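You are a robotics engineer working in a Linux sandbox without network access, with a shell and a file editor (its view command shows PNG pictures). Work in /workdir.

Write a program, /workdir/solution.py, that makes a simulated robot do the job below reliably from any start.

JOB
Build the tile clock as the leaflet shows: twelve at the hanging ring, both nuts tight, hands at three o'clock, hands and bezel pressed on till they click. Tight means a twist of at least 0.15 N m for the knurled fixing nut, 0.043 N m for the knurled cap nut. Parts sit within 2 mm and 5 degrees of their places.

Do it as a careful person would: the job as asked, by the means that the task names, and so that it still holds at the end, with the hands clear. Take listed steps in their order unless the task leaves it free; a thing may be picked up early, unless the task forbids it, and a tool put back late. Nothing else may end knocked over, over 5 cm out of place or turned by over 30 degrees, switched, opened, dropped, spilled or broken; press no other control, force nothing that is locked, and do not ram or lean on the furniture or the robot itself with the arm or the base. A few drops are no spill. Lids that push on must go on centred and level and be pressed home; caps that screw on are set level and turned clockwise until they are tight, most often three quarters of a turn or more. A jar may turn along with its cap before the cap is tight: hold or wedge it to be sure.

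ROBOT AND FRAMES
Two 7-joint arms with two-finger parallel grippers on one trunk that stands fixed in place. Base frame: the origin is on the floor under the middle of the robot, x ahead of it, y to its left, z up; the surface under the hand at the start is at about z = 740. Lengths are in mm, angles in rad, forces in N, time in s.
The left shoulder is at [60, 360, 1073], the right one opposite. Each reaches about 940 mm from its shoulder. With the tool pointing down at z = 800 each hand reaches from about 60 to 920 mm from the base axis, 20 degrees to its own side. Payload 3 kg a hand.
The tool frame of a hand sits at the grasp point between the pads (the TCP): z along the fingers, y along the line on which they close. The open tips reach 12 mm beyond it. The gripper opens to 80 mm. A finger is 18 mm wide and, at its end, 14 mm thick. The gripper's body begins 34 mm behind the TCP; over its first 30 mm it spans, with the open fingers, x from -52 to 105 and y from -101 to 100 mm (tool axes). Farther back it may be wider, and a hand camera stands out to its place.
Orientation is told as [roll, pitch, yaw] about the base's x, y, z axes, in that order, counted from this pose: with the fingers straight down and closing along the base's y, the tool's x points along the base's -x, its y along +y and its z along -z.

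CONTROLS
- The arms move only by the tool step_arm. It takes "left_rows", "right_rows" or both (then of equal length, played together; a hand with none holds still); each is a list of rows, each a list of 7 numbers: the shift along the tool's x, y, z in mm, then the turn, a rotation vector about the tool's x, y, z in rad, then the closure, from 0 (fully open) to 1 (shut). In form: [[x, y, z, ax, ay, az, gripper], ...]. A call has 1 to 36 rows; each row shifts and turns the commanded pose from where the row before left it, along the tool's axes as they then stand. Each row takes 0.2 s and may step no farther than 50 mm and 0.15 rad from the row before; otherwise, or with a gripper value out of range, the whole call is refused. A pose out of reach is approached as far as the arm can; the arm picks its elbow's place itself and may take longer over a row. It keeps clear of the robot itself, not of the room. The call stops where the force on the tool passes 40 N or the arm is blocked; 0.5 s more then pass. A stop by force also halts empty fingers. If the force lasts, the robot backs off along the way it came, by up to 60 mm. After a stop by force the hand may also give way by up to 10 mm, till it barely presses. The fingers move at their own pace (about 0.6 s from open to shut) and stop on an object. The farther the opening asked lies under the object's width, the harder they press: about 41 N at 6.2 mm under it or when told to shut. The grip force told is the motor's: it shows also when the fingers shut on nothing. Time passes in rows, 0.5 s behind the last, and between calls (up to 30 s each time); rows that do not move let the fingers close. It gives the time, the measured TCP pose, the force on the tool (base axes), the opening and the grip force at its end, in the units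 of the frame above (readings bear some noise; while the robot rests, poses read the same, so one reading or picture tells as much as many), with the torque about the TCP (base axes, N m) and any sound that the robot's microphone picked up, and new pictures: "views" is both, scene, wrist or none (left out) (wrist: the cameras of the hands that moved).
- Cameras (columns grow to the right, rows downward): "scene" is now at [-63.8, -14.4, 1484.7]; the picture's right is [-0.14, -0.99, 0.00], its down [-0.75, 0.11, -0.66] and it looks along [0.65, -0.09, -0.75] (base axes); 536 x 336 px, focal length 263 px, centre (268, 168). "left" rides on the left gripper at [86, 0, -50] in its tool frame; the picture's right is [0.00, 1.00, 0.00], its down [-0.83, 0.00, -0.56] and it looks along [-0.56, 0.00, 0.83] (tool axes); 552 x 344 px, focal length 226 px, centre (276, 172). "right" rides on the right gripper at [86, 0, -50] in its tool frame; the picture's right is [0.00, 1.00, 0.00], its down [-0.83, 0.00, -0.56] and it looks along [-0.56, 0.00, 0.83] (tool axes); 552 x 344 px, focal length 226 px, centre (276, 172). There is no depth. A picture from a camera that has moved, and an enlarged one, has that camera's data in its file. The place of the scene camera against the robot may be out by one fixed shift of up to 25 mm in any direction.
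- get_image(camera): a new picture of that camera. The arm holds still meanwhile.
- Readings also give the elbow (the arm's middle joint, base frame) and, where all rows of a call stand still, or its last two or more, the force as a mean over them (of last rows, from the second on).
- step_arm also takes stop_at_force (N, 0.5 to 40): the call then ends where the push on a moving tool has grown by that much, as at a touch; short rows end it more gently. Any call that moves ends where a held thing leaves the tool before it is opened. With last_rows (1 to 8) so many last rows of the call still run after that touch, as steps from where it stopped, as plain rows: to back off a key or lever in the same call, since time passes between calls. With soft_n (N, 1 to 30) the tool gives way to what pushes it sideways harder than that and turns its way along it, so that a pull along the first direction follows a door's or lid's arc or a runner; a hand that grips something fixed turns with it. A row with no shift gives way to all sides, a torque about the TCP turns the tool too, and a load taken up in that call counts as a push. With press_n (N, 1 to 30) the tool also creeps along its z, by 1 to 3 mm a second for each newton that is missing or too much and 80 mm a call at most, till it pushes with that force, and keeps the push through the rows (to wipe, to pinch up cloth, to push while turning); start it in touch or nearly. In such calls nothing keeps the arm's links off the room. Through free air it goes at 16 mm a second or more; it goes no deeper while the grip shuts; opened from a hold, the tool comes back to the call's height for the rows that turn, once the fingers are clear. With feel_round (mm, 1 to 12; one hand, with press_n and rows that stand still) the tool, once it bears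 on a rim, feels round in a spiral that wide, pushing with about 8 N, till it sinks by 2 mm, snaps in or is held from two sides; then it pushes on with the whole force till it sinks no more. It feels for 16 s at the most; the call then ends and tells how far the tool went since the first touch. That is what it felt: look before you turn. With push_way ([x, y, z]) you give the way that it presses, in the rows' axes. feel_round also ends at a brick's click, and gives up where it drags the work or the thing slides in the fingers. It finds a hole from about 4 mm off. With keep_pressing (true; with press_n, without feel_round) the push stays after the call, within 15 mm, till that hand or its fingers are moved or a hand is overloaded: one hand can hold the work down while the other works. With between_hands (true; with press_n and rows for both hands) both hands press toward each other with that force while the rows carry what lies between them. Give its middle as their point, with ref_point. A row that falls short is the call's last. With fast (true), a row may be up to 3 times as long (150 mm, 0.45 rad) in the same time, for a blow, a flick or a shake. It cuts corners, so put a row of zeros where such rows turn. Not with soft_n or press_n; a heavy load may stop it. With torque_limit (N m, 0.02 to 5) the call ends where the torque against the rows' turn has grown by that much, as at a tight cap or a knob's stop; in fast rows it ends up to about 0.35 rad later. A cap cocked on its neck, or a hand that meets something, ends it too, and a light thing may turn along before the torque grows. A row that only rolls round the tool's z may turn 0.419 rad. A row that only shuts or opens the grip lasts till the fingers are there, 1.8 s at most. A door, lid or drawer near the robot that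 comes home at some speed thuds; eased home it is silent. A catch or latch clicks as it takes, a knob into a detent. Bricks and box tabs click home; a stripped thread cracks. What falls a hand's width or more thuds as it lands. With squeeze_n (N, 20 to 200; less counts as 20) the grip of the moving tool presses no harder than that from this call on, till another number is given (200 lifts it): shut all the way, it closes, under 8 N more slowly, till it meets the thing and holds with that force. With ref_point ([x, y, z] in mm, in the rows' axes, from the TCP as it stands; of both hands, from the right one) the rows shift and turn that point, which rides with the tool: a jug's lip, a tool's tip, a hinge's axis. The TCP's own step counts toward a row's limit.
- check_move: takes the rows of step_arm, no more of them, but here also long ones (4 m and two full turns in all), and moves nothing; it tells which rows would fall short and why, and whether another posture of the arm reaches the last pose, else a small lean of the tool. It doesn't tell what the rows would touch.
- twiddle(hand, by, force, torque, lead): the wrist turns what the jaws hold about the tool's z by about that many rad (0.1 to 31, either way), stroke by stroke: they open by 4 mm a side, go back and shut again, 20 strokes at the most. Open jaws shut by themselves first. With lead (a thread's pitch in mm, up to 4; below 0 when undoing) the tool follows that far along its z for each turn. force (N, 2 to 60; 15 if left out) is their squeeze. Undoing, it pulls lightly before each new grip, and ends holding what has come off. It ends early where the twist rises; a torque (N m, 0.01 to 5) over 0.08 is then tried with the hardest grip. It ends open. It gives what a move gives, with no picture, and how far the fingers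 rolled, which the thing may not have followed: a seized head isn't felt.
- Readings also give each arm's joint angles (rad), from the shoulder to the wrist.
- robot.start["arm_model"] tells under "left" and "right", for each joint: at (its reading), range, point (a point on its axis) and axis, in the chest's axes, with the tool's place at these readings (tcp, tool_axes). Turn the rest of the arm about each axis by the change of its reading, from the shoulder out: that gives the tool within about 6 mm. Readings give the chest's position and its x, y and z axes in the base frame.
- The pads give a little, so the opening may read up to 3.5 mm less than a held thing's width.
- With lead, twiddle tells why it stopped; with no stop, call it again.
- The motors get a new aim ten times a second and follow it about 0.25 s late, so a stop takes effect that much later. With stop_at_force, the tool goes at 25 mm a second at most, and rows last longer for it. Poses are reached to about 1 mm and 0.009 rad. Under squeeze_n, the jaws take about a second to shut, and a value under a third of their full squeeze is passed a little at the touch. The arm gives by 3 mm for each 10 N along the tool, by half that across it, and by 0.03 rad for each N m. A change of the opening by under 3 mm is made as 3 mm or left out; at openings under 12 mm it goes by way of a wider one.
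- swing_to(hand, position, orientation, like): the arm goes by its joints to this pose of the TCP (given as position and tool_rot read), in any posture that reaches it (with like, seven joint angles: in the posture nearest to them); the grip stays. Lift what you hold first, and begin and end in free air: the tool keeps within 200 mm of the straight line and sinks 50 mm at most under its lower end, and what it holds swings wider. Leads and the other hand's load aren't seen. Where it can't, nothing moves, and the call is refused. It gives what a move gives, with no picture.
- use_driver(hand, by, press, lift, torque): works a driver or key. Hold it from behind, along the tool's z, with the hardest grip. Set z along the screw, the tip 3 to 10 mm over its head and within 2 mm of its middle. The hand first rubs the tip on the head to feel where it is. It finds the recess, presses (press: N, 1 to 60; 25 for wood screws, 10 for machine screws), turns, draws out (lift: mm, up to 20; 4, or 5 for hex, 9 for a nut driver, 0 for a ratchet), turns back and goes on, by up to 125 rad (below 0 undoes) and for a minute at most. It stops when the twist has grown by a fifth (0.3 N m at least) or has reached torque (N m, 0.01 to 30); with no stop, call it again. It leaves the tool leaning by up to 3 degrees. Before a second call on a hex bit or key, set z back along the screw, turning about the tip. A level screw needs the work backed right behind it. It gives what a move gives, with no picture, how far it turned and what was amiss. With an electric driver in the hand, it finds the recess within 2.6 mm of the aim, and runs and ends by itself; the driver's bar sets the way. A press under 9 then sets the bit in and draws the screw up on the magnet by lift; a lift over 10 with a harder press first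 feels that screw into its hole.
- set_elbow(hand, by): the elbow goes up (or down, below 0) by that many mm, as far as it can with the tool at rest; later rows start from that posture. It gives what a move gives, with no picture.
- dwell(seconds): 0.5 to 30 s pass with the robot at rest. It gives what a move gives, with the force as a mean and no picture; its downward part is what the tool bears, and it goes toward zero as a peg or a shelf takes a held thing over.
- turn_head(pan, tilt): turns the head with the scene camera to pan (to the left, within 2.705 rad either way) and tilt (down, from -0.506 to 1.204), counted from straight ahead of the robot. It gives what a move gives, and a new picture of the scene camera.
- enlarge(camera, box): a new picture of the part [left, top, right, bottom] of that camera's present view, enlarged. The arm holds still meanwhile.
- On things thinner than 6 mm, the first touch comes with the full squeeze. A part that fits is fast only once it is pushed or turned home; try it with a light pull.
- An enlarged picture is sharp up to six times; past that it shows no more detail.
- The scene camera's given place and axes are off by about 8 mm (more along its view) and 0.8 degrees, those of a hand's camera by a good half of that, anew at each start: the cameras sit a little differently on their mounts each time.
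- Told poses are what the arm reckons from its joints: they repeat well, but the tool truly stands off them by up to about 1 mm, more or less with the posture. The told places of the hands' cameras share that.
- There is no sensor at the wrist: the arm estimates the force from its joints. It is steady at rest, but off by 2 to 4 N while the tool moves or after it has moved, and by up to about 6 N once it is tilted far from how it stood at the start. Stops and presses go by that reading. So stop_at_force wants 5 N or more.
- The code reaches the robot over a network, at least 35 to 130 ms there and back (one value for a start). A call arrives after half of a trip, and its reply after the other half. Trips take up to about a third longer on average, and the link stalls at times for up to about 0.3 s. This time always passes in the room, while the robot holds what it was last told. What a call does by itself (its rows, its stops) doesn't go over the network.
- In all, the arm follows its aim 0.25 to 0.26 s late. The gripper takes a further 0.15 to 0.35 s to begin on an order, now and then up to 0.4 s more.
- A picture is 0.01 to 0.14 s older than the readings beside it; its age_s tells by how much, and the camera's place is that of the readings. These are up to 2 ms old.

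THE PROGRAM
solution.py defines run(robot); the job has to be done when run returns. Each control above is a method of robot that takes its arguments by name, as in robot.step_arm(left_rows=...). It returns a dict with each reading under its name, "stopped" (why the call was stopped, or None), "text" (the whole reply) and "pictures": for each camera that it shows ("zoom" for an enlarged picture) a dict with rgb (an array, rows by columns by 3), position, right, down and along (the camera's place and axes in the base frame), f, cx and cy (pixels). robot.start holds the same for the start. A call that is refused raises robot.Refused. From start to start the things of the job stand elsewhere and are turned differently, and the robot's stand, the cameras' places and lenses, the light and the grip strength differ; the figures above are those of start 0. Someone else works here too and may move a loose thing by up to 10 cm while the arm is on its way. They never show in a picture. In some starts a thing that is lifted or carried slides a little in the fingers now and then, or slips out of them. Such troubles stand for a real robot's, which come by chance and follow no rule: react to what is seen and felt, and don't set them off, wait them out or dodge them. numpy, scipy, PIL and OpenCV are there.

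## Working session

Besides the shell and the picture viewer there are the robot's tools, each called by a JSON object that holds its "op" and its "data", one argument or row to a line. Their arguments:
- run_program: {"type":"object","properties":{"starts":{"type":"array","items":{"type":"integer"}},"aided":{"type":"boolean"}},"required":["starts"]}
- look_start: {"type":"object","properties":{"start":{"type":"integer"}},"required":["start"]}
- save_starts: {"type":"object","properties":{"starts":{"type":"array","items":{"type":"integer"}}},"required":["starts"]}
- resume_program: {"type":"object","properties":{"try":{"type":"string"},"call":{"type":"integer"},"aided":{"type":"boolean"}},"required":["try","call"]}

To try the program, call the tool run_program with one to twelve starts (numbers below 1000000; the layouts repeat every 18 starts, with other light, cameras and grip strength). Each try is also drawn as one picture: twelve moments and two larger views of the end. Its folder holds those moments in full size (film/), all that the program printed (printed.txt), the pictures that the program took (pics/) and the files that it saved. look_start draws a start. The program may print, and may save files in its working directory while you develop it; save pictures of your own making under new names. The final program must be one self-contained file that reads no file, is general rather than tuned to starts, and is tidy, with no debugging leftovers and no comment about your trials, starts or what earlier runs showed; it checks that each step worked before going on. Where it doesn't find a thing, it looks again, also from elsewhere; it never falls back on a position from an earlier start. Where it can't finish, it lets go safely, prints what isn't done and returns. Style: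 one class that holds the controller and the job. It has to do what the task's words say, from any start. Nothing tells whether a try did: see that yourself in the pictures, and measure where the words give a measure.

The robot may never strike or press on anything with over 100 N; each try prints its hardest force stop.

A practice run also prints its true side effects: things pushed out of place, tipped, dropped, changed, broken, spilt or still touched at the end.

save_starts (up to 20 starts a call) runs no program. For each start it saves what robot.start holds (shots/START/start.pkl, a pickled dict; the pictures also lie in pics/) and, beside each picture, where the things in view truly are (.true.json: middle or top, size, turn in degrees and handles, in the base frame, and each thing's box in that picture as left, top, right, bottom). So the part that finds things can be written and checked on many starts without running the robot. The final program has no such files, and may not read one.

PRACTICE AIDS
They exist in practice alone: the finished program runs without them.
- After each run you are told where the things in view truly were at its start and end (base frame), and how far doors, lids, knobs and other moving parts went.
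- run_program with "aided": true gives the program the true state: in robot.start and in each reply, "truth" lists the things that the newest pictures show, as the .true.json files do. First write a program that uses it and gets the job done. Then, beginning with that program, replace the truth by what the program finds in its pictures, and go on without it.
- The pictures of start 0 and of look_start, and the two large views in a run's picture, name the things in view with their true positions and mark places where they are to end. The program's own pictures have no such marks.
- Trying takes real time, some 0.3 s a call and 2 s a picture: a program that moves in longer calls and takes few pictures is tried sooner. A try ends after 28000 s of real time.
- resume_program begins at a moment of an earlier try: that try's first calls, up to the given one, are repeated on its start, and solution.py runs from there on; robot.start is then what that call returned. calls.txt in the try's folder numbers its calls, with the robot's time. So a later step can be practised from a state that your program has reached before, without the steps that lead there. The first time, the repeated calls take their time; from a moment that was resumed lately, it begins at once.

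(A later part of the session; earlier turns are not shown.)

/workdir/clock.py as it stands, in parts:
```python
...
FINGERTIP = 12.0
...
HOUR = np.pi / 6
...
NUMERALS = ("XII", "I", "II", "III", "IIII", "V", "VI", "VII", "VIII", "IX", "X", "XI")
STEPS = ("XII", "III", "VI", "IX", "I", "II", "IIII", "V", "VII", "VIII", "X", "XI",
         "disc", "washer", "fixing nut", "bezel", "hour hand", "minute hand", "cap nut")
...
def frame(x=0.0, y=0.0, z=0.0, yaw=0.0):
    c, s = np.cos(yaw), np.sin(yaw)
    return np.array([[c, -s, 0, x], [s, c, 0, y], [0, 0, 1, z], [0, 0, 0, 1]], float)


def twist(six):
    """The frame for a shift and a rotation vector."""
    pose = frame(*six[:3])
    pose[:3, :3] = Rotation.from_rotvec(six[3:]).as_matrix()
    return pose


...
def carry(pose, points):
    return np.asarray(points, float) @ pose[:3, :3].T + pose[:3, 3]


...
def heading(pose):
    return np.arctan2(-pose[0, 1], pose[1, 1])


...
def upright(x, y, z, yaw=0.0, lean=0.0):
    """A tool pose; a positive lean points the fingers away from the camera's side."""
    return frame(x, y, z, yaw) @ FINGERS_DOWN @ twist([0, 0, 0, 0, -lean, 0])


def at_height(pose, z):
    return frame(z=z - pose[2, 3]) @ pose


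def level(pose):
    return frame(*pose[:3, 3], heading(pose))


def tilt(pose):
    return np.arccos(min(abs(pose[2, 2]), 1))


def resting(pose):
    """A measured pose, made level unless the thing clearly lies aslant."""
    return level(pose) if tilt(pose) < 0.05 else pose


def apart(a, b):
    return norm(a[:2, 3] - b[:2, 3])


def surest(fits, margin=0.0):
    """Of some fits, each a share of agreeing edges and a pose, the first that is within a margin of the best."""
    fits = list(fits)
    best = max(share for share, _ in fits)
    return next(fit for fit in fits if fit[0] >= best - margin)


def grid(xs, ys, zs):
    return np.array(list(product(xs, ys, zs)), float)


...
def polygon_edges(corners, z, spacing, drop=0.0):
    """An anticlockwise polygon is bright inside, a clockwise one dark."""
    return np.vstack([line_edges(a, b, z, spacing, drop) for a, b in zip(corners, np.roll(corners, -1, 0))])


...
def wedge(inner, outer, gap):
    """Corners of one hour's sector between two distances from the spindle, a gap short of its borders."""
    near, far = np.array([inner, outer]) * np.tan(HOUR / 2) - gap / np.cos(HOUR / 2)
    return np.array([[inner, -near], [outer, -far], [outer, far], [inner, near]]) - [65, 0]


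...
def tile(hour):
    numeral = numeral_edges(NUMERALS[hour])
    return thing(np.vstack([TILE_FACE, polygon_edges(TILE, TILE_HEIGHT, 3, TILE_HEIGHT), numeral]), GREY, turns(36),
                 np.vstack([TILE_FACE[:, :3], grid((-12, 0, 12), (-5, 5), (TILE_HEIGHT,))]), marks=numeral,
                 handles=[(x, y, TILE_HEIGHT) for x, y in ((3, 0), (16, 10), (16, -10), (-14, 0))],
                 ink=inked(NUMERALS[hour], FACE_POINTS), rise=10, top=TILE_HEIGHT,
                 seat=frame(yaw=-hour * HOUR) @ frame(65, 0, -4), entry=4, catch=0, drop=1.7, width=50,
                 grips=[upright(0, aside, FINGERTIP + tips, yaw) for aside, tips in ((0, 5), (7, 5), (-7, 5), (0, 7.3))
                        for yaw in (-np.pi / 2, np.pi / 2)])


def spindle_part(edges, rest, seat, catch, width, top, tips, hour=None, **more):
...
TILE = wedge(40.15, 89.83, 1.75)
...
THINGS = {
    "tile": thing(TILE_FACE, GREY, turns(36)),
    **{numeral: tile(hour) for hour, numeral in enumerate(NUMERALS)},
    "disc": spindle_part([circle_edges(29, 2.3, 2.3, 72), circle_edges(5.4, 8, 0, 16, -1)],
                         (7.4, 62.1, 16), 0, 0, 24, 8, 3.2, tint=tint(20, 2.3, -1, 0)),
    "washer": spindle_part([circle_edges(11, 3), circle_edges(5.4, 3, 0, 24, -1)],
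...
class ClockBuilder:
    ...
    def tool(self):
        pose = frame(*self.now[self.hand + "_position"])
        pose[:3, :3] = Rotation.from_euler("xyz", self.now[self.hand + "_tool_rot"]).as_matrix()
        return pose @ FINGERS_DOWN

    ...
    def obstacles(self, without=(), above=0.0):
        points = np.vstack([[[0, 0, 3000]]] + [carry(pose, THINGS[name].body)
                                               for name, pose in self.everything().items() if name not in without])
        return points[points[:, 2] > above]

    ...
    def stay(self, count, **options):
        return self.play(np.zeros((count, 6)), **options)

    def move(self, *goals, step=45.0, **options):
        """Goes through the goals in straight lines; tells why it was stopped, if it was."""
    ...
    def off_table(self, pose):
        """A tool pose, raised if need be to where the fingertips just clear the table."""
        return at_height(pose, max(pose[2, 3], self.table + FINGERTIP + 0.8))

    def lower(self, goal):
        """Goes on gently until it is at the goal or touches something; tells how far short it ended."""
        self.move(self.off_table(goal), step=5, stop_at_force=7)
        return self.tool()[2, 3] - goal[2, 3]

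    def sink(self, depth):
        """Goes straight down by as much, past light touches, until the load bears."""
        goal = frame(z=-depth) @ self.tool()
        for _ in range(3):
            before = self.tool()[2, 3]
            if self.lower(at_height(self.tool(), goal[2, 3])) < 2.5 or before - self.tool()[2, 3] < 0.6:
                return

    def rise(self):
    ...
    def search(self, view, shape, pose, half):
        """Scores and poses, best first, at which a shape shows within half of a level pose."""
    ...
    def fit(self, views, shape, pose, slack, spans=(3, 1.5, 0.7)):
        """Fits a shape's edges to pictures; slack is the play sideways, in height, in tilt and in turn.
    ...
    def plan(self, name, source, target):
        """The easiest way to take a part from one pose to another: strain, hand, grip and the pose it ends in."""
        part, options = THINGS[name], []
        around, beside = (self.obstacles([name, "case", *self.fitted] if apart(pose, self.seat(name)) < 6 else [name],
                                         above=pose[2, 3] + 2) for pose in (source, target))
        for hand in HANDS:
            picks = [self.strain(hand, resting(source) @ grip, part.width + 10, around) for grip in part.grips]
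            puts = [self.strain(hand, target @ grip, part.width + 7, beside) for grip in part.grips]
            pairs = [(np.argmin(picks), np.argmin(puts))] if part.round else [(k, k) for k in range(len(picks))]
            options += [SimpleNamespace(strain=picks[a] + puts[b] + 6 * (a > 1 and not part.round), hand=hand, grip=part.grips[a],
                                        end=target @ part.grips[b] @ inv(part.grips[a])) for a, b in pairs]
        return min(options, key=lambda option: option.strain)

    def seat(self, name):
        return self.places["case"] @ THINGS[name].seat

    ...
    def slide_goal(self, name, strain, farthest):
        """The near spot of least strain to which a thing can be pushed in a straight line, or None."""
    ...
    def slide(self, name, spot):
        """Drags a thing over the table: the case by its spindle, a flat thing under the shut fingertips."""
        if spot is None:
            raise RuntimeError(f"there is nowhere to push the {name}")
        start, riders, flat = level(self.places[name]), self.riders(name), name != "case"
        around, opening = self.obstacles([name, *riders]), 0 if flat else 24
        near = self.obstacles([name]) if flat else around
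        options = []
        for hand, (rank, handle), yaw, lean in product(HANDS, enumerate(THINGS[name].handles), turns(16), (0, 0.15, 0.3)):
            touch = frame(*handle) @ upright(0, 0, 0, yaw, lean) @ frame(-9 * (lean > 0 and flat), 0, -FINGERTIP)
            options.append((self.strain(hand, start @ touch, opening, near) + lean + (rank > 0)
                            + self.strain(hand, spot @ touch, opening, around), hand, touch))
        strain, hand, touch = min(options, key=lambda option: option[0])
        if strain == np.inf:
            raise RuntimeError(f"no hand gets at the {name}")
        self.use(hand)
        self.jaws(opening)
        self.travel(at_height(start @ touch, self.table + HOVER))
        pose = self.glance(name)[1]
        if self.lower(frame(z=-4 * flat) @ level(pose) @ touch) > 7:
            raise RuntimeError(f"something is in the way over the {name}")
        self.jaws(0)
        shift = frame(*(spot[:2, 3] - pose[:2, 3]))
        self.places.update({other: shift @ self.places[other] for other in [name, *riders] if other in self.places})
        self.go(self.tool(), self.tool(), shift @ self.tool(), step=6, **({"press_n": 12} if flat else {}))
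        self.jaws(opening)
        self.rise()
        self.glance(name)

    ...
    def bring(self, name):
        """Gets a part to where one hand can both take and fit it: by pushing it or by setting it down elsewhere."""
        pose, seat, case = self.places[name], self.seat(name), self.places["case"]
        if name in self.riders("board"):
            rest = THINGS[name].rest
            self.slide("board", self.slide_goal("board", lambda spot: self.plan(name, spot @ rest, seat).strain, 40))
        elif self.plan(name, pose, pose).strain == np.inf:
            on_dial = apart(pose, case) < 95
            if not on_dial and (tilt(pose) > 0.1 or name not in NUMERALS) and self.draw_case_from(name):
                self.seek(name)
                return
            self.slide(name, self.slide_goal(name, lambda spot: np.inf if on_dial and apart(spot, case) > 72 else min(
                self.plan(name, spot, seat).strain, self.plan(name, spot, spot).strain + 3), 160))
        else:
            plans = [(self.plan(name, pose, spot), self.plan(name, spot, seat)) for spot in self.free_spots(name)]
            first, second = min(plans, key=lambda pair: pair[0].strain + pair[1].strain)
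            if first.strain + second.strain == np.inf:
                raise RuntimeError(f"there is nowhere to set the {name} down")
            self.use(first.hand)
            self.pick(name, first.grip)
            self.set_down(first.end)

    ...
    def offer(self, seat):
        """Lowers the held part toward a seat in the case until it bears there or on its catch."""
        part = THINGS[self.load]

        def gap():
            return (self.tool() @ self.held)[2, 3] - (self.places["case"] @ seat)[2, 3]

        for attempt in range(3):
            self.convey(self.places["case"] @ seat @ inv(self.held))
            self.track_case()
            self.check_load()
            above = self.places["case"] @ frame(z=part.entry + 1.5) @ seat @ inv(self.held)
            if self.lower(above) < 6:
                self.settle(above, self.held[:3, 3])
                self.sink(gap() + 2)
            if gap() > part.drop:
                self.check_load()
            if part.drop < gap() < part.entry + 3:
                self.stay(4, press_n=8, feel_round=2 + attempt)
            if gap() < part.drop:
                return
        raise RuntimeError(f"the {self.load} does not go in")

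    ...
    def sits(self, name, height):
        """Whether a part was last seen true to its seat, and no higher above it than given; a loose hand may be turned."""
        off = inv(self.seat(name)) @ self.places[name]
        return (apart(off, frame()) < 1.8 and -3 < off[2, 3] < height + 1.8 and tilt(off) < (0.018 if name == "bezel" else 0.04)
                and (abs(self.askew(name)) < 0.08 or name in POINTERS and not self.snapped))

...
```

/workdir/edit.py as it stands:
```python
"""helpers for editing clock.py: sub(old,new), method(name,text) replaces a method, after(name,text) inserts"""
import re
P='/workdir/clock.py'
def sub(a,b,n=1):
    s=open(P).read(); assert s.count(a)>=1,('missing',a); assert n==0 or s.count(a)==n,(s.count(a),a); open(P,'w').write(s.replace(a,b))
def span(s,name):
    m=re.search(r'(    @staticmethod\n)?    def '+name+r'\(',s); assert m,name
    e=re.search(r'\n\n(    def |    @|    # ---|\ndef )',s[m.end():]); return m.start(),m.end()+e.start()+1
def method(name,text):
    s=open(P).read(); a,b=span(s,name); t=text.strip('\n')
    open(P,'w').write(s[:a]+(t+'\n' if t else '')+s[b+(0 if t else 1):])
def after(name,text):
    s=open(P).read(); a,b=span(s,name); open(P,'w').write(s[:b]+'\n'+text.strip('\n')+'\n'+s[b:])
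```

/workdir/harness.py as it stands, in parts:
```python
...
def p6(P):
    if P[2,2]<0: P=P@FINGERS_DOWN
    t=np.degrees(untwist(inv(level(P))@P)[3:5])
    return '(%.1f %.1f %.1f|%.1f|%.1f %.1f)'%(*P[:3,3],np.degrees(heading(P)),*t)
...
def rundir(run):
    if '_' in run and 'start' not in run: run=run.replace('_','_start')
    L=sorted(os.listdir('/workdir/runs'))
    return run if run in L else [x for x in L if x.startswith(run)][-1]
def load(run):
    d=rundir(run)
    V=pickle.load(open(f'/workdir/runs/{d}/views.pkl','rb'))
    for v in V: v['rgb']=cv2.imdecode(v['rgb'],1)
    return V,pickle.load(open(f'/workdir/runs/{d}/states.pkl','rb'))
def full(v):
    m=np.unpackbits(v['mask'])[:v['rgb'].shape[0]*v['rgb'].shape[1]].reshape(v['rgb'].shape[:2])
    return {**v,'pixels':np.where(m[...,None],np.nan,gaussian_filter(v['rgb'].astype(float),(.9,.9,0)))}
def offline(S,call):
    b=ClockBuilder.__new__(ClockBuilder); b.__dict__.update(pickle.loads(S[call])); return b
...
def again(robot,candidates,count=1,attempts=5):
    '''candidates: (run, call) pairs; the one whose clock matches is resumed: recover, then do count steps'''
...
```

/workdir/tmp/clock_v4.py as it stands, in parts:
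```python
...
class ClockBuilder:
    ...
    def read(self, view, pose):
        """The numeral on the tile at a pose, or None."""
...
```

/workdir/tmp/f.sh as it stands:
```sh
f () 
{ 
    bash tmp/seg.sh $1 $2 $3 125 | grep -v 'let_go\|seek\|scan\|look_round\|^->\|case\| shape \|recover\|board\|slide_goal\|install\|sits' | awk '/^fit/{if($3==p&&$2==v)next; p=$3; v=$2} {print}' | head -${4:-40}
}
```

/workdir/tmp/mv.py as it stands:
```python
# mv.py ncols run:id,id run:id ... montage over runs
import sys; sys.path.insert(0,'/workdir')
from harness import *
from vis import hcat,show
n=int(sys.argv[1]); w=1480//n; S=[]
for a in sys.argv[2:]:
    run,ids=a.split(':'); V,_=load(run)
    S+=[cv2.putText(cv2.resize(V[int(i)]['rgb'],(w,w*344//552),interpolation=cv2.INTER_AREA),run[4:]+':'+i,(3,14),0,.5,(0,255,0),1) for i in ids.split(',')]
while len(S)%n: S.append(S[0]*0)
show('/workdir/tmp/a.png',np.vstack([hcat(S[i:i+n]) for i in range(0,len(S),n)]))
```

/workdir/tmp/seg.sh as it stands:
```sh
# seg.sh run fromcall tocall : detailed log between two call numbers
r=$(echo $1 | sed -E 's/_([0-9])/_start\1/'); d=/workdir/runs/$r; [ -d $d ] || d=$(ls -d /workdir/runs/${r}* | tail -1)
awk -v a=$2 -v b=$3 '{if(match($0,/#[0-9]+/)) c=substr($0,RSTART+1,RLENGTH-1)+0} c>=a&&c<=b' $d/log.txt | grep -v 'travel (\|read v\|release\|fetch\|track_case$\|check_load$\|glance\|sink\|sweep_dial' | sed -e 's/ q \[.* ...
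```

```bash
cd /workdir && bash tmp/seg.sh 061_43 264 335 150 | grep 'shape 0.[89]\|\[case\|stop\|settle\|held\|sits\|plan\|feel' | head -50; python3 tmp/mv.py 3 061_43:89,91,94
```

```text
fit [v86] shape 0.92 (606.9 -69.3 763.3|-6.1|-0.0 -0.0)
held (-0.4 0.1 -16.8|89.8|0.4 -0.3) w 48.80 45.30
#268 stop (547.4 -95.2 788.2|114.3|-0.5 -0.6) F [0.4, -1.6, 0.8] w 48.80 | None 
held (-0.4 0.2 -16.7|89.7|0.7 -0.4) w 48.80 45.10
fit [v89] shape 0.92 (606.7 -69.4 763.3|-6.1|-0.0 -0.0)
held (-0.2 0.2 -16.7|90.1|1.0 -0.5) w 48.80 45.50
#273 stop (547.3 -94.7 787.8|113.8|-0.4 -0.6) F [0.0, -0.9, 1.8] w 48.80 | None 
held (-0.2 0.2 -16.7|90.1|1.0 -0.5) w 48.80 45.20
fit [v92] shape 0.91 (606.8 -69.6 763.3|-6.0|0.0 -0.0)
held (-0.1 0.2 -16.8|90.3|1.0 -0.6) w 48.80 44.80
settle (547.7 -96.2 781.9|113.8|-0.6 -1.1) err [ 0.22 -0.01  0.37]
#280 stop (547.7 -96.3 781.5|113.8|-0.7 -0.9) F [-1.5, -0.4, -0.2] w 48.80 | None 
held (-0.2 0.2 -16.5|90.5|0.1 -0.8) w 48.80 45.00
#282 step_arm {'press_n': 8, 'feel_round': 4} (548.3 -95.1 778.2|112.7|0.5 0.1) F [1.2, -1.0, 1.3] w 48.80 | row 4 (right hand): it sank and bears aga
#285 stop (460.1 -180.2 758.4|112.7|-0.9 0.1) F [-1.4, -0.2, 1.2] w 48.80 | None 
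#291 t347 r280 R scan [case] False None
fit [v96] shape 0.95 (606.5 -68.1 762.8|-6.9|-0.0 0.0)
fit [v96] shape 0.95 (606.4 -68.1 762.8|-6.9|-0.0 0.0)
fit [v96] shape 0.95 (606.5 -68.1 762.8|-6.9|-0.0 0.0)
fit [v96] shape 0.95 (606.4 -68.1 762.8|-6.9|-0.0 0.0)
-> [case (606.5 -68.1 762.8|-6.9|0.0 0.0)]
sits V False (113.2 43.2 -19.4|-0.6|-0.7 0.3)
plan 1.50 left (0.0 0.0 17.0|90.0|0.0 0.0)
settle (459.3 -177.2 756.9|-67.6|0.0 0.0) err [-0.48 -0.07 -0.04]
held (0.1 0.0 -17.1|-90.1|0.0 0.0) w 48.80 44.30
held (0.2 0.2 -16.9|-90.4|-0.1 -0.1) w 48.80 45.20
settle (546.7 -92.8 782.1|-66.7|0.1 -0.1) err [-0.09 -0.49  0.08]
#329 stop (547.0 -92.0 777.0|-66.7|-0.0 -0.1) F [-0.8, 1.2, 1.2] w 48.80 | None 
fit [v105] shape 0.89 (607.1 -67.0 762.9|-7.2|-0.0 0.0)
fit [v106] shape 0.84 (547.4 -91.0 761.1|-157.0|-0.6 -0.3)
sits V True (-0.3 0.8 0.0|0.4|1.1 0.2)
sits VII False (-237.4 92.9 -19.8|-143.0|0.0 -0.1)
plan 2.39 right (0.0 0.0 17.0|-90.0|0.0 0.0)
```

View /workdir/tmp/a.png

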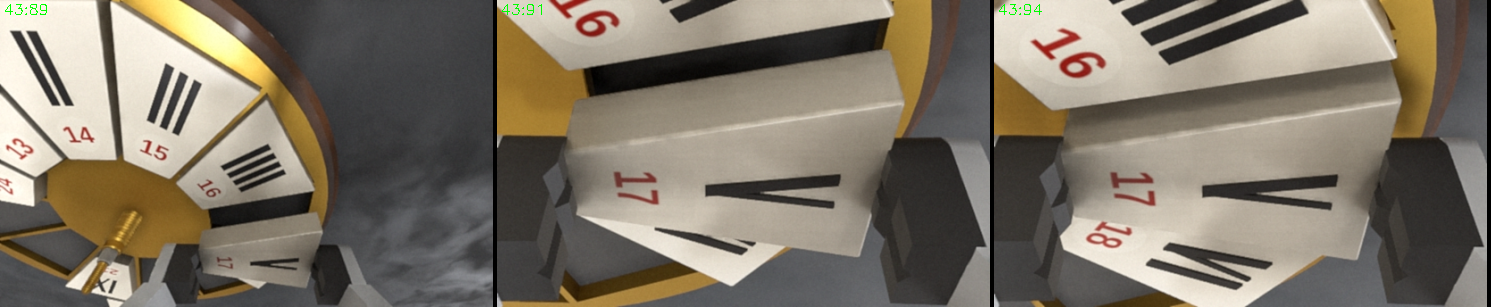

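```bash
cd /workdir && cat > tmp/e.py <<'EOF'
import sys; sys.path.insert(0,'/workdir')
from edit import *
sub('''def resting(pose):
    """A measured pose, made level unless the thing clearly lies aslant."""
    return level(pose) if tilt(pose) < 0.05 else pose
''','''def resting(name, pose):
    """A measured pose without the slant that is too slight to count, or that the jaws take out of a tile."""
    _, roll, pitch = Rotation.from_matrix(pose[:3, :3]).as_euler("ZXY")
    roll, pitch = roll * (abs(roll) > 0.05), pitch * (abs(pitch) > (0.15 if name in NUMERALS else 0.05))
    return level(pose) @ twist([0, 0, 0, roll, 0, 0]) @ twist([0, 0, 0, 0, pitch, 0])
''')
sub('resting(source)','resting(name, source)')
sub('resting(pose)','resting(name, pose)',0)
sub('''        around, beside = (self.obstacles([name, "case", *self.fitted] if apart(pose, self.seat(name)) < 6 else [name],
                                         above=pose[2, 3] + 2) for pose in (source, target))
''','''        mates = ["case"] if name in NUMERALS else ["case", *self.fitted]  # at its seat it is meant to come close to these
        around, beside = (self.obstacles([name, *mates] if apart(pose, self.seat(name)) < 6 else [name], above=pose[2, 3] + 2)
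                          for pose in (source, target))
''')
sub('''    def lower(self, goal):
        """Goes on gently until it is at the goal or touches something; tells how far short it ended."""
        self.move(self.off_table(goal), step=5, stop_at_force=7)
''','''    def lower(self, goal, force=7):
        """Goes on gently until it is at the goal or touches something; tells how far short it ended."""
        self.move(self.off_table(goal), step=5, stop_at_force=force)
''')
method('sink','''    def sink(self, depth):
        """Goes straight down by as much, past light touches, until the load bears."""
        z, short = self.tool()[2, 3] - depth, np.inf
        for force in (7, 9, 9):
            before, short = short, self.lower(at_height(self.tool(), z), force)
            if short < 2.5 or before - short < 0.6:
                return
''')
sub('''            if self.lower(above) < 6:
''','''            if self.lower(above) < 6 or self.lower(above, 10) < 6:
''')
sub('''                self.stay(4, press_n=8, feel_round=2 + attempt)
''','''                self.stay(4, press_n=8, feel_round=2 + attempt)
                if gap() > part.drop:
                    self.sink(gap() + 2)
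''')
sub('''        if self.lower(frame(z=-4 * flat) @ level(pose) @ touch) > 7:
            raise RuntimeError(f"something is in the way over the {name}")
''','''        short = self.lower(frame(z=-6 * flat) @ level(pose) @ touch)
        if short > 9 or flat and short < 1.5:
            raise RuntimeError(f"the fingers do not meet the {name} where they should")
''')
EOF
python3 tmp/e.py && python3 -c "import clock" && cat > tmp/drop.py <<'EOF'
# quasi-static resting poses of a tile dropped near its seat; what does the planner do?
import sys,collections; sys.path.insert(0,'/workdir')
from harness import *
from scipy.optimize import linprog
V,S=load('061_51'); b=offline(S,508)
rng=np.random.default_rng(int(sys.argv[1]))
def inside(poly,p):
    e=np.roll(poly,-1,0)-poly; d=p[:,None]-poly
    return np.all(e[:,0]*d[...,1]-e[:,1]*d[...,0]>=0,1)
pts=grid(np.arange(-25,25.1,1),np.arange(-23,23.1,1),(0,)); pts=pts[inside(TILE,pts[:,:2])]
pts=np.vstack([pts,polygon_edges(TILE,0,1)[:,:3],np.c_[TILE,np.zeros(4)]]); cen=np.array([3.4,0])
def height(p,fitted):
    r=norm(p[:,:2],axis=1); h=np.where(r<99.4,0,np.where(r<106,-(r-99.4)*.6,-24.))
    for k,n in enumerate(NUMERALS):
        q=carry(inv(frame(yaw=-k*HOUR)@frame(65)),p)[:,:2]
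        h[inside(wedge(39.2,90.6,1.0),q)]=-4
        if n in fitted: h[inside(TILE,q)]=6
    h[r<5]=16.5; h[r<3]=25; h[r<2]=37
    return h
def rest(pose,fitted):
    h=height(carry(pose,pts),fitted); A=-np.c_[np.ones(len(pts)),pts[:,:2]-cen]
    x=linprog([1,0,0],A_ub=A,b_ub=-h,bounds=[(None,None)]*3).x
    return pose@frame(z=x[0]-x[1]*cen[0])@twist([0,0,0,np.arctan(x[2]),-np.arctan(x[1]),0])
res=collections.Counter(); case=b.places['case']
class Stop(Exception): pass
for it in range(int(sys.argv[2])):
    k=rng.integers(12); name=STEPS[k]; b.fitted={n:THINGS[n].seat for n in STEPS[:k]}
    s=rng.choice([3,8,25]); loc=rest(THINGS[name].seat@frame(*rng.normal(0,s,2),4,rng.normal(0,.05+s/100)),b.fitted)
    b.places[name]=case@loc; off=inv(THINGS[name].seat)@loc; b.balked=[]
    if b.sits(name,0): res['sits']+=1; continue
    if tilt(loc)>.6 or apart(loc,frame())>100: res['off']+=1; continue
    if b.plan(name,b.places[name],b.seat(name)).strain<np.inf: res['pick']+=1; continue
    out=[]
    def slide(n,spot): out.append('slide none' if spot is None else 'slide'); out.append(spot); raise Stop
    def use(h): out.append('regrip'); raise Stop
    b.slide=slide; b.use=use
    try: b.bring(name)
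    except Stop: pass
    except RuntimeError as e: out.append(str(e))
    res[out[0]]+=1
    if out[0]!='regrip': print(name,p6(off),out[0],p6(inv(b.seat(name))@out[1]) if out[0]=='slide' else '')
print(res)
EOF
time python3 tmp/drop.py 0 200
```

```text
V (-10.1 -5.0 7.2|0.8|-13.8 3.9) slide (-4.7 3.4 7.2|0.8|0.0 0.0)
XII (-17.6 0.4 4.0|5.1|0.0 0.0) slide (2.4 -0.5 4.0|5.1|0.0 0.0)
V (23.4 1.2 4.0|34.4|0.0 0.0) slide none 
I (-14.6 -33.5 6.8|-23.6|-12.2 4.8) slide (-18.1 6.3 6.8|-23.6|0.0 0.0)
V (-10.2 -5.7 7.4|5.2|-13.5 4.7) slide (-4.9 2.7 7.4|5.2|0.0 0.0)
VI (3.1 -4.7 4.0|0.8|0.0 0.0) slide none 
III (5.1 17.4 4.0|-13.0|0.0 0.0) slide (-76.5 55.5 4.0|-13.0|0.0 0.0)
VI (-19.2 -35.6 4.0|4.4|0.0 0.0) slide (-69.2 -33.4 4.0|4.4|0.0 0.0)
X (-8.2 -8.3 4.1|2.2|-6.3 3.7) slide (-3.6 -17.2 4.1|2.2|0.0 0.0)
II (10.6 -0.1 2.5|7.7|-0.8 -5.5) slide none 
III (8.6 -2.3 2.4|0.6|0.0 -5.5) slide (-4.1 -29.5 2.4|0.6|0.0 0.0)
II (-7.4 -13.3 8.7|-3.5|-17.9 3.7) slide (3.3 3.6 8.7|-3.5|0.0 0.0)
IX (9.3 15.3 4.0|-2.6|0.0 0.0) slide (-50.7 18.0 4.0|-2.6|0.0 0.0)
III (-26.1 15.3 4.0|-3.4|0.0 0.0) slide none 
XII (-0.4 -2.3 4.0|12.2|0.0 0.0) slide (-60.3 0.4 4.0|12.2|0.0 0.0)
IIII (-4.7 -3.8 3.6|4.5|-5.2 3.6) slide (-3.8 -13.7 3.6|4.5|0.0 0.0)
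III (-1.4 0.5 4.0|-5.9|0.0 0.0) slide none 
VI (4.6 -1.6 4.0|4.2|0.0 0.0) there is nowhere to set the VI down 
VII (-25.1 -17.5 4.0|-25.3|0.0 0.0) slide (-12.3 -2.2 4.0|-25.3|0.0 0.0)
I (-30.5 5.0 7.8|-0.2|13.5 -3.7) slide (-0.6 7.6 7.8|-0.2|0.0 0.0)
VI (2.3 -1.8 4.0|-0.9|0.0 0.0) slide (3.2 18.1 4.0|-0.9|0.0 0.0)
I (-20.7 68.9 6.9|17.6|-10.4 -2.8) slide (-13.8 -10.8 6.9|17.6|0.0 0.0)
IIII (-18.6 -32.2 8.1|24.7|-3.2 8.7) slide (-12.6 -13.1 8.1|24.7|0.0 0.0)
IX (18.9 -24.0 4.0|9.7|0.0 0.0) slide (-8.3 -11.3 4.0|9.7|0.0 0.0)
III (15.9 14.0 4.0|-64.8|0.0 0.0) slide (-11.3 26.7 4.0|-64.8|0.0 0.0)
I (-0.3 1.3 2.6|-1.8|5.1 1.5) slide none 
VI (15.6 -38.2 4.0|34.8|0.0 0.0) slide (-4.9 18.2 4.0|34.8|0.0 0.0)
X (-22.0 36.9 10.0|-0.9|0.0 0.0) there is nowhere to set the X down 
X (-2.9 0.4 4.0|-3.0|0.0 0.0) there is nowhere to set the X down 
X (4.1 -3.3 4.0|-2.8|0.0 0.0) slide (-3.6 3.2 4.0|-2.8|0.0 0.0)
I (18.0 5.7 6.1|20.8|8.9 -10.7) slide (-5.0 25.0 6.1|20.8|0.0 0.0)
VII (-37.0 -21.7 8.4|2.7|-9.1 7.6) slide (-18.9 35.5 8.4|2.7|0.0 0.0)
X (-12.2 -24.4 4.0|-10.7|0.0 0.0) slide (-15.6 15.5 4.0|-10.7|0.0 0.0)
IIII (9.2 19.9 9.7|-8.6|9.7 4.2) there is nowhere to set the IIII down 
X (23.0 -28.0 4.0|19.8|0.0 0.0) slide (-34.2 -9.9 4.0|19.8|0.0 0.0)
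IX (4.0 1.3 4.0|18.9|0.0 0.0) slide (-24.2 -8.9 4.0|18.9|0.0 0.0)
III (-23.7 -6.1 4.0|1.4|0.0 0.0) slide (-4.9 0.7 4.0|1.4|0.0 0.0)
I (13.6 -3.9 4.0|18.6|0.0 0.0) slide none 
I (10.3 -4.3 4.0|0.8|0.0 0.0) there is nowhere to set the I down 
IIII (-0.1 0.9 2.3|2.1|8.3 -2.3) slide (-6.1 -18.2 2.3|2.1|0.0 0.0)
V (12.1 1.3 2.8|10.4|-0.2 -6.3) slide none 
VI (14.1 -3.9 2.7|0.7|-0.0 -6.2) slide (-58.4 30.0 2.7|0.7|0.0 0.0)
II (-9.4 -5.7 7.2|-2.2|-14.5 3.2) slide (-4.0 2.7 7.2|-2.2|0.0 0.0)
IIII (16.6 -33.5 4.0|6.2|0.0 0.0) slide (-6.3 -14.2 4.0|6.2|0.0 0.0)
X (11.3 -42.3 3.5|-12.7|-2.3 -7.3) slide (-2.5 -15.6 3.5|-12.7|0.0 0.0)
I (11.6 5.0 4.0|2.8|0.0 0.0) slide (1.6 4.1 4.0|2.8|0.0 0.0)
III (2.3 10.3 4.0|2.1|0.0 0.0) slide (0.5 -29.7 4.0|2.1|0.0 0.0)
IIII (-30.6 -0.6 7.2|2.2|11.7 -0.9) slide (-28.9 -20.5 7.2|2.2|0.0 0.0)
I (12.1 -1.3 2.6|3.5|-0.3 -5.9) slide none 
IX (-17.2 33.3 4.0|-21.5|0.0 0.0) slide (-3.6 -4.3 4.0|-21.5|0.0 0.0)
III (8.7 -2.6 3.3|-13.9|-2.5 -6.7) slide none 
VI (12.5 14.5 4.0|0.7|0.0 0.0) slide (-2.3 1.0 4.0|0.7|0.0 0.0)
I (-14.3 -15.2 4.0|-39.5|0.0 0.0) slide (1.0 -28.1 4.0|-39.5|0.0 0.0)
IX (4.8 -4.8 4.0|5.7|0.0 0.0) slide (-55.2 -2.1 4.0|5.7|0.0 0.0)
IX (11.2 2.3 2.5|0.8|-0.1 -5.7) slide (-48.7 5.0 2.5|0.8|0.0 0.0)
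IX (8.9 -28.9 4.0|-17.2|0.0 0.0) slide none 
II (-32.5 31.6 10.0|8.2|0.0 0.0) slide (-2.9 26.4 10.0|8.2|0.0 0.0)
VIII (-15.9 -2.9 10.0|5.1|0.0 0.0) slide (3.6 1.4 10.0|5.1|0.0 0.0)
XII (-16.3 4.3 4.0|6.2|0.0 0.0) slide none 
VII (7.3 3.5 4.0|2.6|0.0 0.0) there is nowhere to set the VII down 
VI (-3.2 -5.2 3.6|5.8|-5.4 3.5) slide (-2.7 4.8 3.6|5.8|0.0 0.0)
X (-5.8 -1.8 3.7|-2.9|-5.6 3.5) slide (4.2 -0.9 3.7|-2.9|0.0 0.0)
IX (-36.2 18.9 4.0|-6.8|0.0 0.0) slide none 
VII (1.6 4.1 6.7|-8.8|11.9 4.8) there is nowhere to set the VII down 
VII (31.7 14.3 5.4|35.9|19.0 28.5) there is nowhere to set the VII down 
VII (-1.4 6.4 7.0|-1.9|13.3 4.0) there is nowhere to set the VII down 
XII (1.1 -7.1 4.0|4.6|0.0 0.0) slide none 
VI (4.3 -0.5 2.2|-1.7|0.1 -4.9) slide (-45.7 1.7 2.2|-1.7|0.0 0.0)
IIII (-4.8 -5.5 3.8|-4.6|-6.2 3.2) slide (-1.8 4.0 3.8|-4.6|0.0 0.0)
Counter({'pick': 113, 'slide': 46, 'slide none': 14, 'regrip': 10, 'off': 8, 'there is nowhere to set the VII down': 4, 'there is nowhere to set the X down': 2, 'there is nowhere to set the VI down': 1, 'there is nowhere to set the IIII down': 1, 'there is nowhere to set the I down': 1})
real	4m25.848s
user	4m25.833s
sys	0m0.124s
```

```bash
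cd /workdir && sed -i "s/    b.places\[name\]=case@loc;/    b.places={n:p for n,p in b.places.items() if n not in NUMERALS}; b.places[name]=case@loc;/" tmp/drop.py && (python3 tmp/drop.py 0 200 > tmp/d0.txt & python3 tmp/drop.py 1 200 > tmp/d1.txt; wait; cat tmp/d0.txt tmp/d1.txt)
```

```text
V (-10.1 -5.0 7.2|0.8|-13.8 3.9) slide (-4.7 3.4 7.2|0.8|0.0 0.0)
XII (-17.6 0.4 4.0|5.1|0.0 0.0) slide (2.4 -0.5 4.0|5.1|0.0 0.0)
V (23.4 1.2 4.0|34.4|0.0 0.0) slide none 
I (-14.6 -33.5 6.8|-23.6|-12.2 4.8) slide (-23.5 -38.1 6.8|-23.6|0.0 0.0)
V (-10.2 -5.7 7.4|5.2|-13.5 4.7) slide (-4.9 2.7 7.4|5.2|0.0 0.0)
X (-8.2 -8.3 4.1|2.2|-6.3 3.7) slide (-3.6 -17.2 4.1|2.2|0.0 0.0)
II (10.6 -0.1 2.5|7.7|-0.8 -5.5) slide none 
II (-7.4 -13.3 8.7|-3.5|-17.9 3.7) slide (-2.1 -4.8 8.7|-3.5|0.0 0.0)
IIII (-4.7 -3.8 3.6|4.5|-5.2 3.6) slide (-3.8 -13.7 3.6|4.5|0.0 0.0)
VII (-25.1 -17.5 4.0|-25.3|0.0 0.0) slide (-7.4 -8.3 4.0|-25.3|0.0 0.0)
I (-30.5 5.0 7.8|-0.2|13.5 -3.7) slide (-27.9 -24.8 7.8|-0.2|0.0 0.0)
X (-12.2 -24.4 4.0|-10.7|0.0 0.0) slide (-3.3 -19.8 4.0|-10.7|0.0 0.0)
III (-23.7 -6.1 4.0|1.4|0.0 0.0) slide (-4.9 0.7 4.0|1.4|0.0 0.0)
V (12.1 1.3 2.8|10.4|-0.2 -6.3) slide none 
II (-9.4 -5.7 7.2|-2.2|-14.5 3.2) slide (-4.0 2.7 7.2|-2.2|0.0 0.0)
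IIII (16.6 -33.5 4.0|6.2|0.0 0.0) slide (1.3 -20.6 4.0|6.2|0.0 0.0)
X (11.3 -42.3 3.5|-12.7|-2.3 -7.3) slide (2.1 -24.5 3.5|-12.7|0.0 0.0)
IIII (-30.6 -0.6 7.2|2.2|11.7 -0.9) slide (-28.9 -20.5 7.2|2.2|0.0 0.0)
IX (-17.2 33.3 4.0|-21.5|0.0 0.0) slide (0.9 24.8 4.0|-21.5|0.0 0.0)
VIII (-15.9 -2.9 10.0|5.1|0.0 0.0) slide (3.6 1.4 10.0|5.1|0.0 0.0)
XII (-16.3 4.3 4.0|6.2|0.0 0.0) slide (1.9 -4.1 4.0|6.2|0.0 0.0)
VI (-3.2 -5.2 3.6|5.8|-5.4 3.5) slide (4.2 1.6 3.6|5.8|0.0 0.0)
X (-5.8 -1.8 3.7|-2.9|-5.6 3.5) slide (4.2 -0.9 3.7|-2.9|0.0 0.0)
IIII (-4.8 -5.5 3.8|-4.6|-6.2 3.2) slide (-0.2 -14.4 3.8|-4.6|0.0 0.0)
Counter({'pick': 161, 'slide': 21, 'off': 8, 'regrip': 7, 'slide none': 3})
VII (-13.2 1.3 8.0|0.7|7.9 2.0) slide (-3.2 2.2 8.0|0.7|0.0 0.0)
II (-37.0 -2.8 15.2|-7.4|-2.3 12.6) slide (-56.7 0.7 15.2|-7.4|0.0 0.0)
I (-23.8 0.2 7.3|-19.6|12.1 2.9) slide (-20.7 9.7 7.3|-19.6|0.0 0.0)
IX (-6.0 2.9 3.7|2.8|5.7 3.4) slide (4.0 2.4 3.7|2.8|0.0 0.0)
VIII (-34.0 0.7 8.9|-0.9|0.3 -10.9) slide (-40.5 30.0 8.9|-0.9|0.0 0.0)
II (-7.3 -5.0 7.1|3.0|-13.2 4.3) slide (-1.9 3.4 7.1|3.0|0.0 0.0)
V (-11.2 -7.0 7.7|9.0|-13.2 5.8) slide (-19.4 -12.8 7.7|9.0|0.0 0.0)
XII (-5.1 -7.3 3.9|-2.7|-6.4 3.2) slide (-4.7 2.7 3.9|-2.7|0.0 0.0)
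II (-5.8 7.2 7.3|0.4|14.4 3.7) slide (-3.6 -2.5 7.3|0.4|0.0 0.0)
VII (6.6 0.6 2.3|-4.0|0.4 -5.1) slide (-2.2 -4.0 2.3|-4.0|0.0 0.0)
IX (-12.2 2.1 4.0|4.6|0.0 0.0) slide (-2.2 1.6 4.0|4.6|0.0 0.0)
III (-6.4 0.7 4.0|0.1|0.0 0.0) slide (2.7 -3.5 4.0|0.1|0.0 0.0)
VI (-10.3 -6.7 4.2|-1.0|-6.4 3.9) slide (-0.9 -3.2 4.2|-1.0|0.0 0.0)
VII (-7.3 -21.8 4.0|-7.9|0.0 0.0) slide (-0.9 -14.2 4.0|-7.9|0.0 0.0)
IX (-24.6 -2.9 4.0|-2.5|0.0 0.0) slide (-4.7 -3.7 4.0|-2.5|0.0 0.0)
II (14.5 0.9 2.8|8.6|-0.9 -6.1) slide none 
IIII (-10.6 -6.0 4.2|-2.2|-6.4 3.9) slide (-0.7 -5.1 4.2|-2.2|0.0 0.0)
VII (-10.4 -3.0 4.0|-8.9|0.0 0.0) slide (-0.4 -2.2 4.0|-8.9|0.0 0.0)
I (30.0 7.9 4.9|-10.2|-3.2 12.6) slide (-114.8 -4.3 4.0|30.0|0.0 0.0)
IX (-16.9 -23.2 4.2|-26.6|6.2 4.0) slide (5.2 -3.0 4.2|-26.6|0.0 0.0)
Counter({'pick': 161, 'slide': 19, 'off': 10, 'regrip': 9, 'slide none': 1})
```

```bash
cd /workdir && cat > tmp/e.py <<'EOF'
import sys; sys.path.insert(0,'/workdir')
from edit import *
sub('''                 grips=[upright(0, aside, FINGERTIP + tips, yaw) for aside, tips in ((0, 5), (7, 5), (-7, 5), (0, 7.3))
                        for yaw in (-np.pi / 2, np.pi / 2)])
''','''                 grips=[upright(0, aside, FINGERTIP + tips, yaw)
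                        for aside, tips in ((0, 5), (3.5, 5), (-3.5, 5), (7, 5), (-7, 5), (0, 7.3))
                        for yaw in (-np.pi / 2, np.pi / 2)])
''')
sub('''            self.slide(name, self.slide_goal(name, lambda spot: np.inf if on_dial and apart(spot, case) > 72 else min(
                self.plan(name, spot, seat).strain, self.plan(name, spot, spot).strain + 3), 160))
''','''            spot = self.slide_goal(name, lambda spot: np.inf if on_dial and apart(spot, case) > 72 else min(
                self.plan(name, spot, seat).strain, self.plan(name, spot, spot).strain + 3), 160)
            if spot is None and on_dial and name in NUMERALS:  # hemmed in, it can still go toward its pocket
                spot = frame(*seat[:3, 3], heading(pose))
            self.slide(name, spot)
''')
EOF
python3 tmp/e.py && python3 -c "import clock" && cat > solution.py <<'EOF'
import sys; sys.path.insert(0,'/workdir')
from harness import *
def run(robot): again(robot,[('061_51',487)])
EOF
(timeout 570 python3 tmp/mock.py 0.3 2 > tmp/mock.txt 2>&1 &)
```

```text
(no output)
```

{"op": "resume_program", "data": {
  "try": "061_start51",
  "call": 487
}}

```text
start 51: the program ran to its end; ended at 737 s after 56 calls; force stops 0; side effects: none; picture: runs/062_start51/film.png
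truly, at the start (base frame, mm): round walnut clock case middle [664.0, -76.0, 770.0], turned -86.0 degrees; hour one tile middle [419.0, -197.0, 745.0], turned 70.0 degrees; hour two tile middle [455.0, -353.0, 745.0], turned -165.0 degrees; hour three tile middle [649.0, 100.0, 745.0], turned -97.0 degrees; hour four tile middle [569.0, -254.0, 745.0], turned -159.0 degrees; hour five tile middle [698.0, -310.0, 745.0], turned 50.0 degrees; hour six tile middle [752.0, 131.0, 745.0], turned -79.0 degrees; hour seven tile middle [707.0, -236.0, 745.0], turned -97.0 degrees; hour eight tile middle [753.0, 241.0, 745.0], turned -45.0 degrees; hour nine tile middle [589.0, -361.0, 745.0], turned -20.0 degrees; hour ten tile middle [452.0, 219.0, 745.0], turned -97.0 degrees; hour eleven tile middle [452.0, 77.0, 745.0], turned 110.0 degrees; hour twelve tile middle [668.0, 199.0, 745.0], turned 176.0 degrees; blue centre disc middle [495.0, 366.0, 760.0], turned -77.0 degrees; thick steel washer middle [501.0, 304.0, 758.0], turned -77.0 degrees; knurled fixing nut middle [547.0, 315.0, 757.0], turned -77.0 degrees
truly, at the end (base frame, mm): round walnut clock case middle [684.0, -24.0, 770.0], turned -87.0 degrees; hour one tile middle [726.0, -53.0, 765.0], turned -117.0 degrees; hour two tile middle [704.0, -79.0, 765.0], turned -147.0 degrees; hour three tile middle [672.0, -89.0, 765.0], turned -177.0 degrees; hour four tile middle [639.0, -82.0, 765.0], turned 153.0 degrees; hour five tile middle [614.0, -60.0, 765.0], turned 123.0 degrees; hour six tile middle [604.0, -28.0, 765.0], turned 93.0 degrees; hour seven tile middle [611.0, 5.0, 765.0], turned 63.0 degrees; hour eight tile middle [633.0, 30.0, 765.0], turned 33.0 degrees; hour nine tile middle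 [665.0, 40.0, 765.0], turned 3.0 degrees; hour ten tile middle [698.0, 34.0, 765.0], turned -27.0 degrees; hour eleven tile middle [722.0, 11.0, 765.0], turned -57.0 degrees; hour twelve tile middle [733.0, -21.0, 765.0], turned -86.0 degrees; blue centre disc middle [495.0, 366.0, 760.0], turned -77.0 degrees; thick steel washer middle [501.0, 304.0, 758.0], turned -77.0 degrees; knurled fixing nut middle [547.0, 315.0, 757.0], turned -77.0 degrees
fitted 12 calls 543 real 102
```

```bash
cd /workdir && . tmp/f.sh; f 062_51 487 545 40; cat tmp/mock.txt
```

```text
#503 t675 r18 L recognise tile (736.7 14.8 754.7|30.0|0.0 0.0) True
fit [v3] tile 1.00 (731.7 16.4 763.4|33.4|-0.7 -5.3)
identify v3 XI
#504 t675 r18 L pinpoint XI
fit [v4] XI 0.97 (732.1 15.9 762.7|33.5|-0.6 -5.8)
fit [v4 v5] XI 0.33 (737.5 12.8 755.0|33.5|-3.8 -7.2)
plan 13.14 left (0.0 0.0 19.3|-90.0|0.0 0.0)
#508 t681 r24 L pick XI (0.0 0.0 19.3|-90.0|0.0 0.0)
fit [v6] XI 0.98 (732.4 15.9 762.3|33.4|-1.4 -5.3)
identify v6 XI
lower (732.4 15.9 791.6|-56.6|0.0 0.0) -> 0.30
fit [v6 v7] XI 0.85 (732.3 15.8 762.2|33.3|-1.3 -5.3)
lower (732.3 15.8 781.5|-56.7|0.0 0.0) -> -0.29
settle (732.4 16.3 780.8|-56.7|0.1 -0.0) err [ 0.08  0.47 -0.69]
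held (0.3 0.0 -18.7|90.1|0.0 0.1) w 48.80 40.20
#518 t695 r36 L offer (56.3 32.5 -4.0|30.0|0.0 0.0)
#518 t695 r36 L convey (724.2 10.2 779.7|-57.5|0.1 -0.0)
fit [v9] XI 0.43 (724.0 10.1 778.9|30.7|-0.4 -0.6)
held (0.2 -0.4 -18.5|88.3|-0.5 -0.7) w 48.80 40.40
lower (724.9 11.0 783.4|-55.5|-0.6 0.5) -> -0.10
settle (724.7 11.2 783.3|-55.7|-1.0 0.5) err [-0.2   0.15 -0.1 ]
#523 stop (724.6 11.0 780.4|-55.7|-1.0 0.5) F [0.1, -0.1, 2.0] w 48.80 | None 
lower (724.7 11.2 775.9|-55.7|-1.0 0.5) -> 4.51
#524 step_arm {'stop_at_force': 9} (724.7 10.9 780.4|-55.7|-1.0 0.5) F [0.2, 0.2, 1.6] w 48.80 | None 
lower (724.6 11.0 775.9|-55.7|-1.0 0.5) -> 4.51
fit [v10] XI 0.38 (724.1 10.4 761.7|31.3|0.1 -0.1)
held (-0.6 0.4 -18.3|90.7|-0.3 -5.9) w 48.80 39.50
#526 step_arm {'press_n': 8, 'feel_round': 2} (723.7 11.3 780.0|-57.0|-1.3 -0.1) F [-3.5, 0.9, 8.2] w 49.00 | None | heard No
#527 stop (723.5 11.2 779.8|-56.9|-1.3 0.0) F [-0.6, 0.2, 1.3] w 49.00 | None 
lower (723.7 11.3 775.7|-57.0|-1.3 -0.1) -> 4.11
lower (723.5 11.2 775.7|-56.9|-1.3 0.0) -> 4.11
#528 t720 r75 L convey (726.0 10.9 777.6|-57.9|-5.9 0.2)
fit [v12] XI 0.80 (724.6 11.0 777.2|33.7|0.1 0.1)
held (-0.4 0.4 -18.2|91.2|-0.2 -5.7) w 49.00 39.90
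lower (724.3 11.6 783.1|-57.9|-5.7 0.1) -> -0.12
settle (723.9 11.7 783.1|-58.1|-5.7 0.1) err [-0.36  0.13 -0.02]
#536 stop (724.0 12.0 781.6|-58.0|-5.7 0.1) F [0.4, -0.2, -0.1] w 49.00 | None 
lower (723.9 11.7 775.6|-58.1|-5.7 0.1) -> 5.99
#537 step_arm {'stop_at_force': 9} (724.0 12.0 781.6|-58.0|-5.7 0.1) F [0.4, 0.9, 1.1] w 49.00 | None 
lower (724.0 12.0 775.6|-58.0|-5.7 0.1) -> 5.99
Traceback (most recent call last):
  File "/workdir/tmp/mock.py", line 41, in <module>
    print(L,'; '.join(m.dry()),flush=True)
                      ~~~~~^^
  File "/workdir/tmp/mock.py", line 24, in dry
    try: s.fetch(n)
         ~~~~~~~^^^
  File "/workdir/clock.py", line 1214, in fetch
    self.pick(name, plan.grip)
    ~~~~~~~~~^^^^^^^^^^^^^^^^^
  File "/workdir/tmp/mock.py", line 18, in pick
    def pick(s,n,grip): s.T=resting(s.places[n])@grip; s.load,s.held=n,inv(grip)
                            ~~~~~~~^^^^^^^^^^^^^
TypeError: resting() missing 1 required positional argument: 'pose'
```

```bash
cd /workdir && sed -i 's/resting(s.places\[n\])/resting(n,s.places[n])/' tmp/mock.py && (timeout 570 python3 tmp/mock.py 0.3 2 > tmp/mock.txt 2>&1 &) ; cat > tmp/cl.py <<'EOF'
import sys,re,glob; sys.path.insert(0,'/workdir')
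from harness import *
rows=[]
for run in sys.argv[1:]:
    V,S=load(run); L=open(f'/workdir/runs/{rundir(run)}/log.txt').read().split('\n')
    ids=sorted({int(re.search(r'\[v(\d+)\]',L[i+1])[1]) for i,l in enumerate(L) if l.endswith('check_load') and '[v' in L[i+1]})
    for i in ids:
        v=full(V[i]); b=offline(S,v['call']-1); part=THINGS[b.load]; pose=v['tool']@b.held; t=0.001 if part.round else 0.03
        s,p=surest([b.fit([v],part,frame(z=-d)@pose,(.4,3,.01,t),(2,1,.6)) for d in (0,3,6)],.06)
        s2,p2=surest(b.fit([v],part,frame(z=-d)@pose,(2,3,.1,t),(4,2,1,.6)) for d in (0,4))
        rows.append(s2-s)
        if s2-s>.08 or s<.45: print(run,i,b.load,'%.2f %.2f'%(s,s2),p6(inv(p)@p2))
print(len(rows),np.percentile(rows,[5,50,90,97]))
EOF
timeout 560 python3 tmp/cl.py 062_51 061_43 061_45 061_46 061_50 061_51 061_53
```

```text
062_51 9 XI 0.43 0.71 (0.8 0.5 -0.1|2.2|0.5 -5.2)
062_51 10 XI 0.38 0.71 (0.7 0.5 0.1|3.2|0.1 -4.3)
061_43 87 V 0.56 0.74 (-0.1 -2.8 -1.3|0.0|0.3 0.0)
061_43 88 V 0.62 0.72 (-0.2 -2.9 -1.4|0.2|-0.1 0.1)
061_43 90 V 0.59 0.80 (-0.2 -2.8 -1.4|0.0|-0.4 0.0)
061_43 91 V 0.52 0.73 (-0.2 -2.7 -1.4|-0.2|-0.5 0.3)
061_43 93 V 0.59 0.80 (-0.2 -2.6 -1.3|-0.2|-0.4 0.2)
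061_43 94 V 0.40 0.40 (-0.3 -1.6 0.2|-0.6|-5.7 1.7)
061_43 123 X 0.54 0.70 (-0.5 -3.2 1.6|-1.6|-1.4 -0.9)
061_43 180 cap nut 0.82 0.91 (0.2 -1.5 -1.0|-0.0|-2.4 -0.8)
061_45 52 III 0.71 0.92 (-0.8 -4.5 2.7|-1.6|-1.1 -1.4)
061_45 99 V 0.34 0.48 (-0.0 -0.9 -0.3|-0.7|-2.6 0.4)
061_45 176 hour hand 0.83 0.92 (0.7 0.0 -0.4|0.0|-1.1 -0.1)
061_45 177 hour hand 0.58 0.86 (0.2 -0.0 -0.6|0.4|-0.8 3.8)
061_45 199 cap nut 0.82 0.90 (-0.4 -0.7 -0.3|0.0|-1.3 3.1)
061_46 76 I 0.62 0.71 (0.4 1.4 -0.7|0.7|2.8 -0.2)
061_46 105 V 0.39 0.45 (-0.0 -0.5 -0.0|-1.0|-2.7 0.4)
061_46 108 V 0.46 0.57 (0.2 0.4 -0.2|0.8|2.2 -1.2)
061_46 111 V 0.40 0.45 (-0.0 -0.6 -0.0|-1.0|-3.0 0.3)
061_46 195 hour hand 0.76 0.84 (1.4 -0.0 -0.7|-0.0|0.0 -0.2)
061_46 207 minute hand 0.61 0.79 (0.6 -0.1 -0.7|-0.0|-0.3 3.7)
061_46 210 minute hand 0.41 0.44 (-1.6 -0.0 0.3|0.0|-0.8 -2.5)
061_46 229 minute hand 0.78 0.86 (-0.6 -0.0 0.3|-0.0|-0.2 1.5)
061_50 99 V 0.45 0.54 (0.2 0.0 -0.1|0.2|-0.3 -1.0)
061_50 157 hour hand 0.59 0.89 (1.2 0.0 -0.9|0.0|0.1 1.9)
061_50 166 minute hand 0.72 0.80 (0.9 0.0 -0.5|-0.1|-0.1 2.1)
061_50 168 minute hand 0.68 0.81 (1.8 -0.0 -1.1|0.0|0.1 1.4)
061_50 169 minute hand 0.55 0.78 (0.9 0.1 -0.5|-0.0|0.2 3.8)
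061_50 172 minute hand 0.46 0.69 (1.3 -0.1 -0.6|0.4|0.8 2.7)
061_51 118 IIII 0.65 0.80 (-0.6 -3.0 2.0|-1.0|-0.7 -1.2)
061_53 64 VI 0.75 0.94 (-0.5 3.7 2.3|1.2|1.1 -1.0)
061_53 178 minute hand 0.30 0.44 (0.2 1.5 -0.3|-1.4|-0.3 -0.6)
161 [-0.04  0.    0.13  0.23]
```

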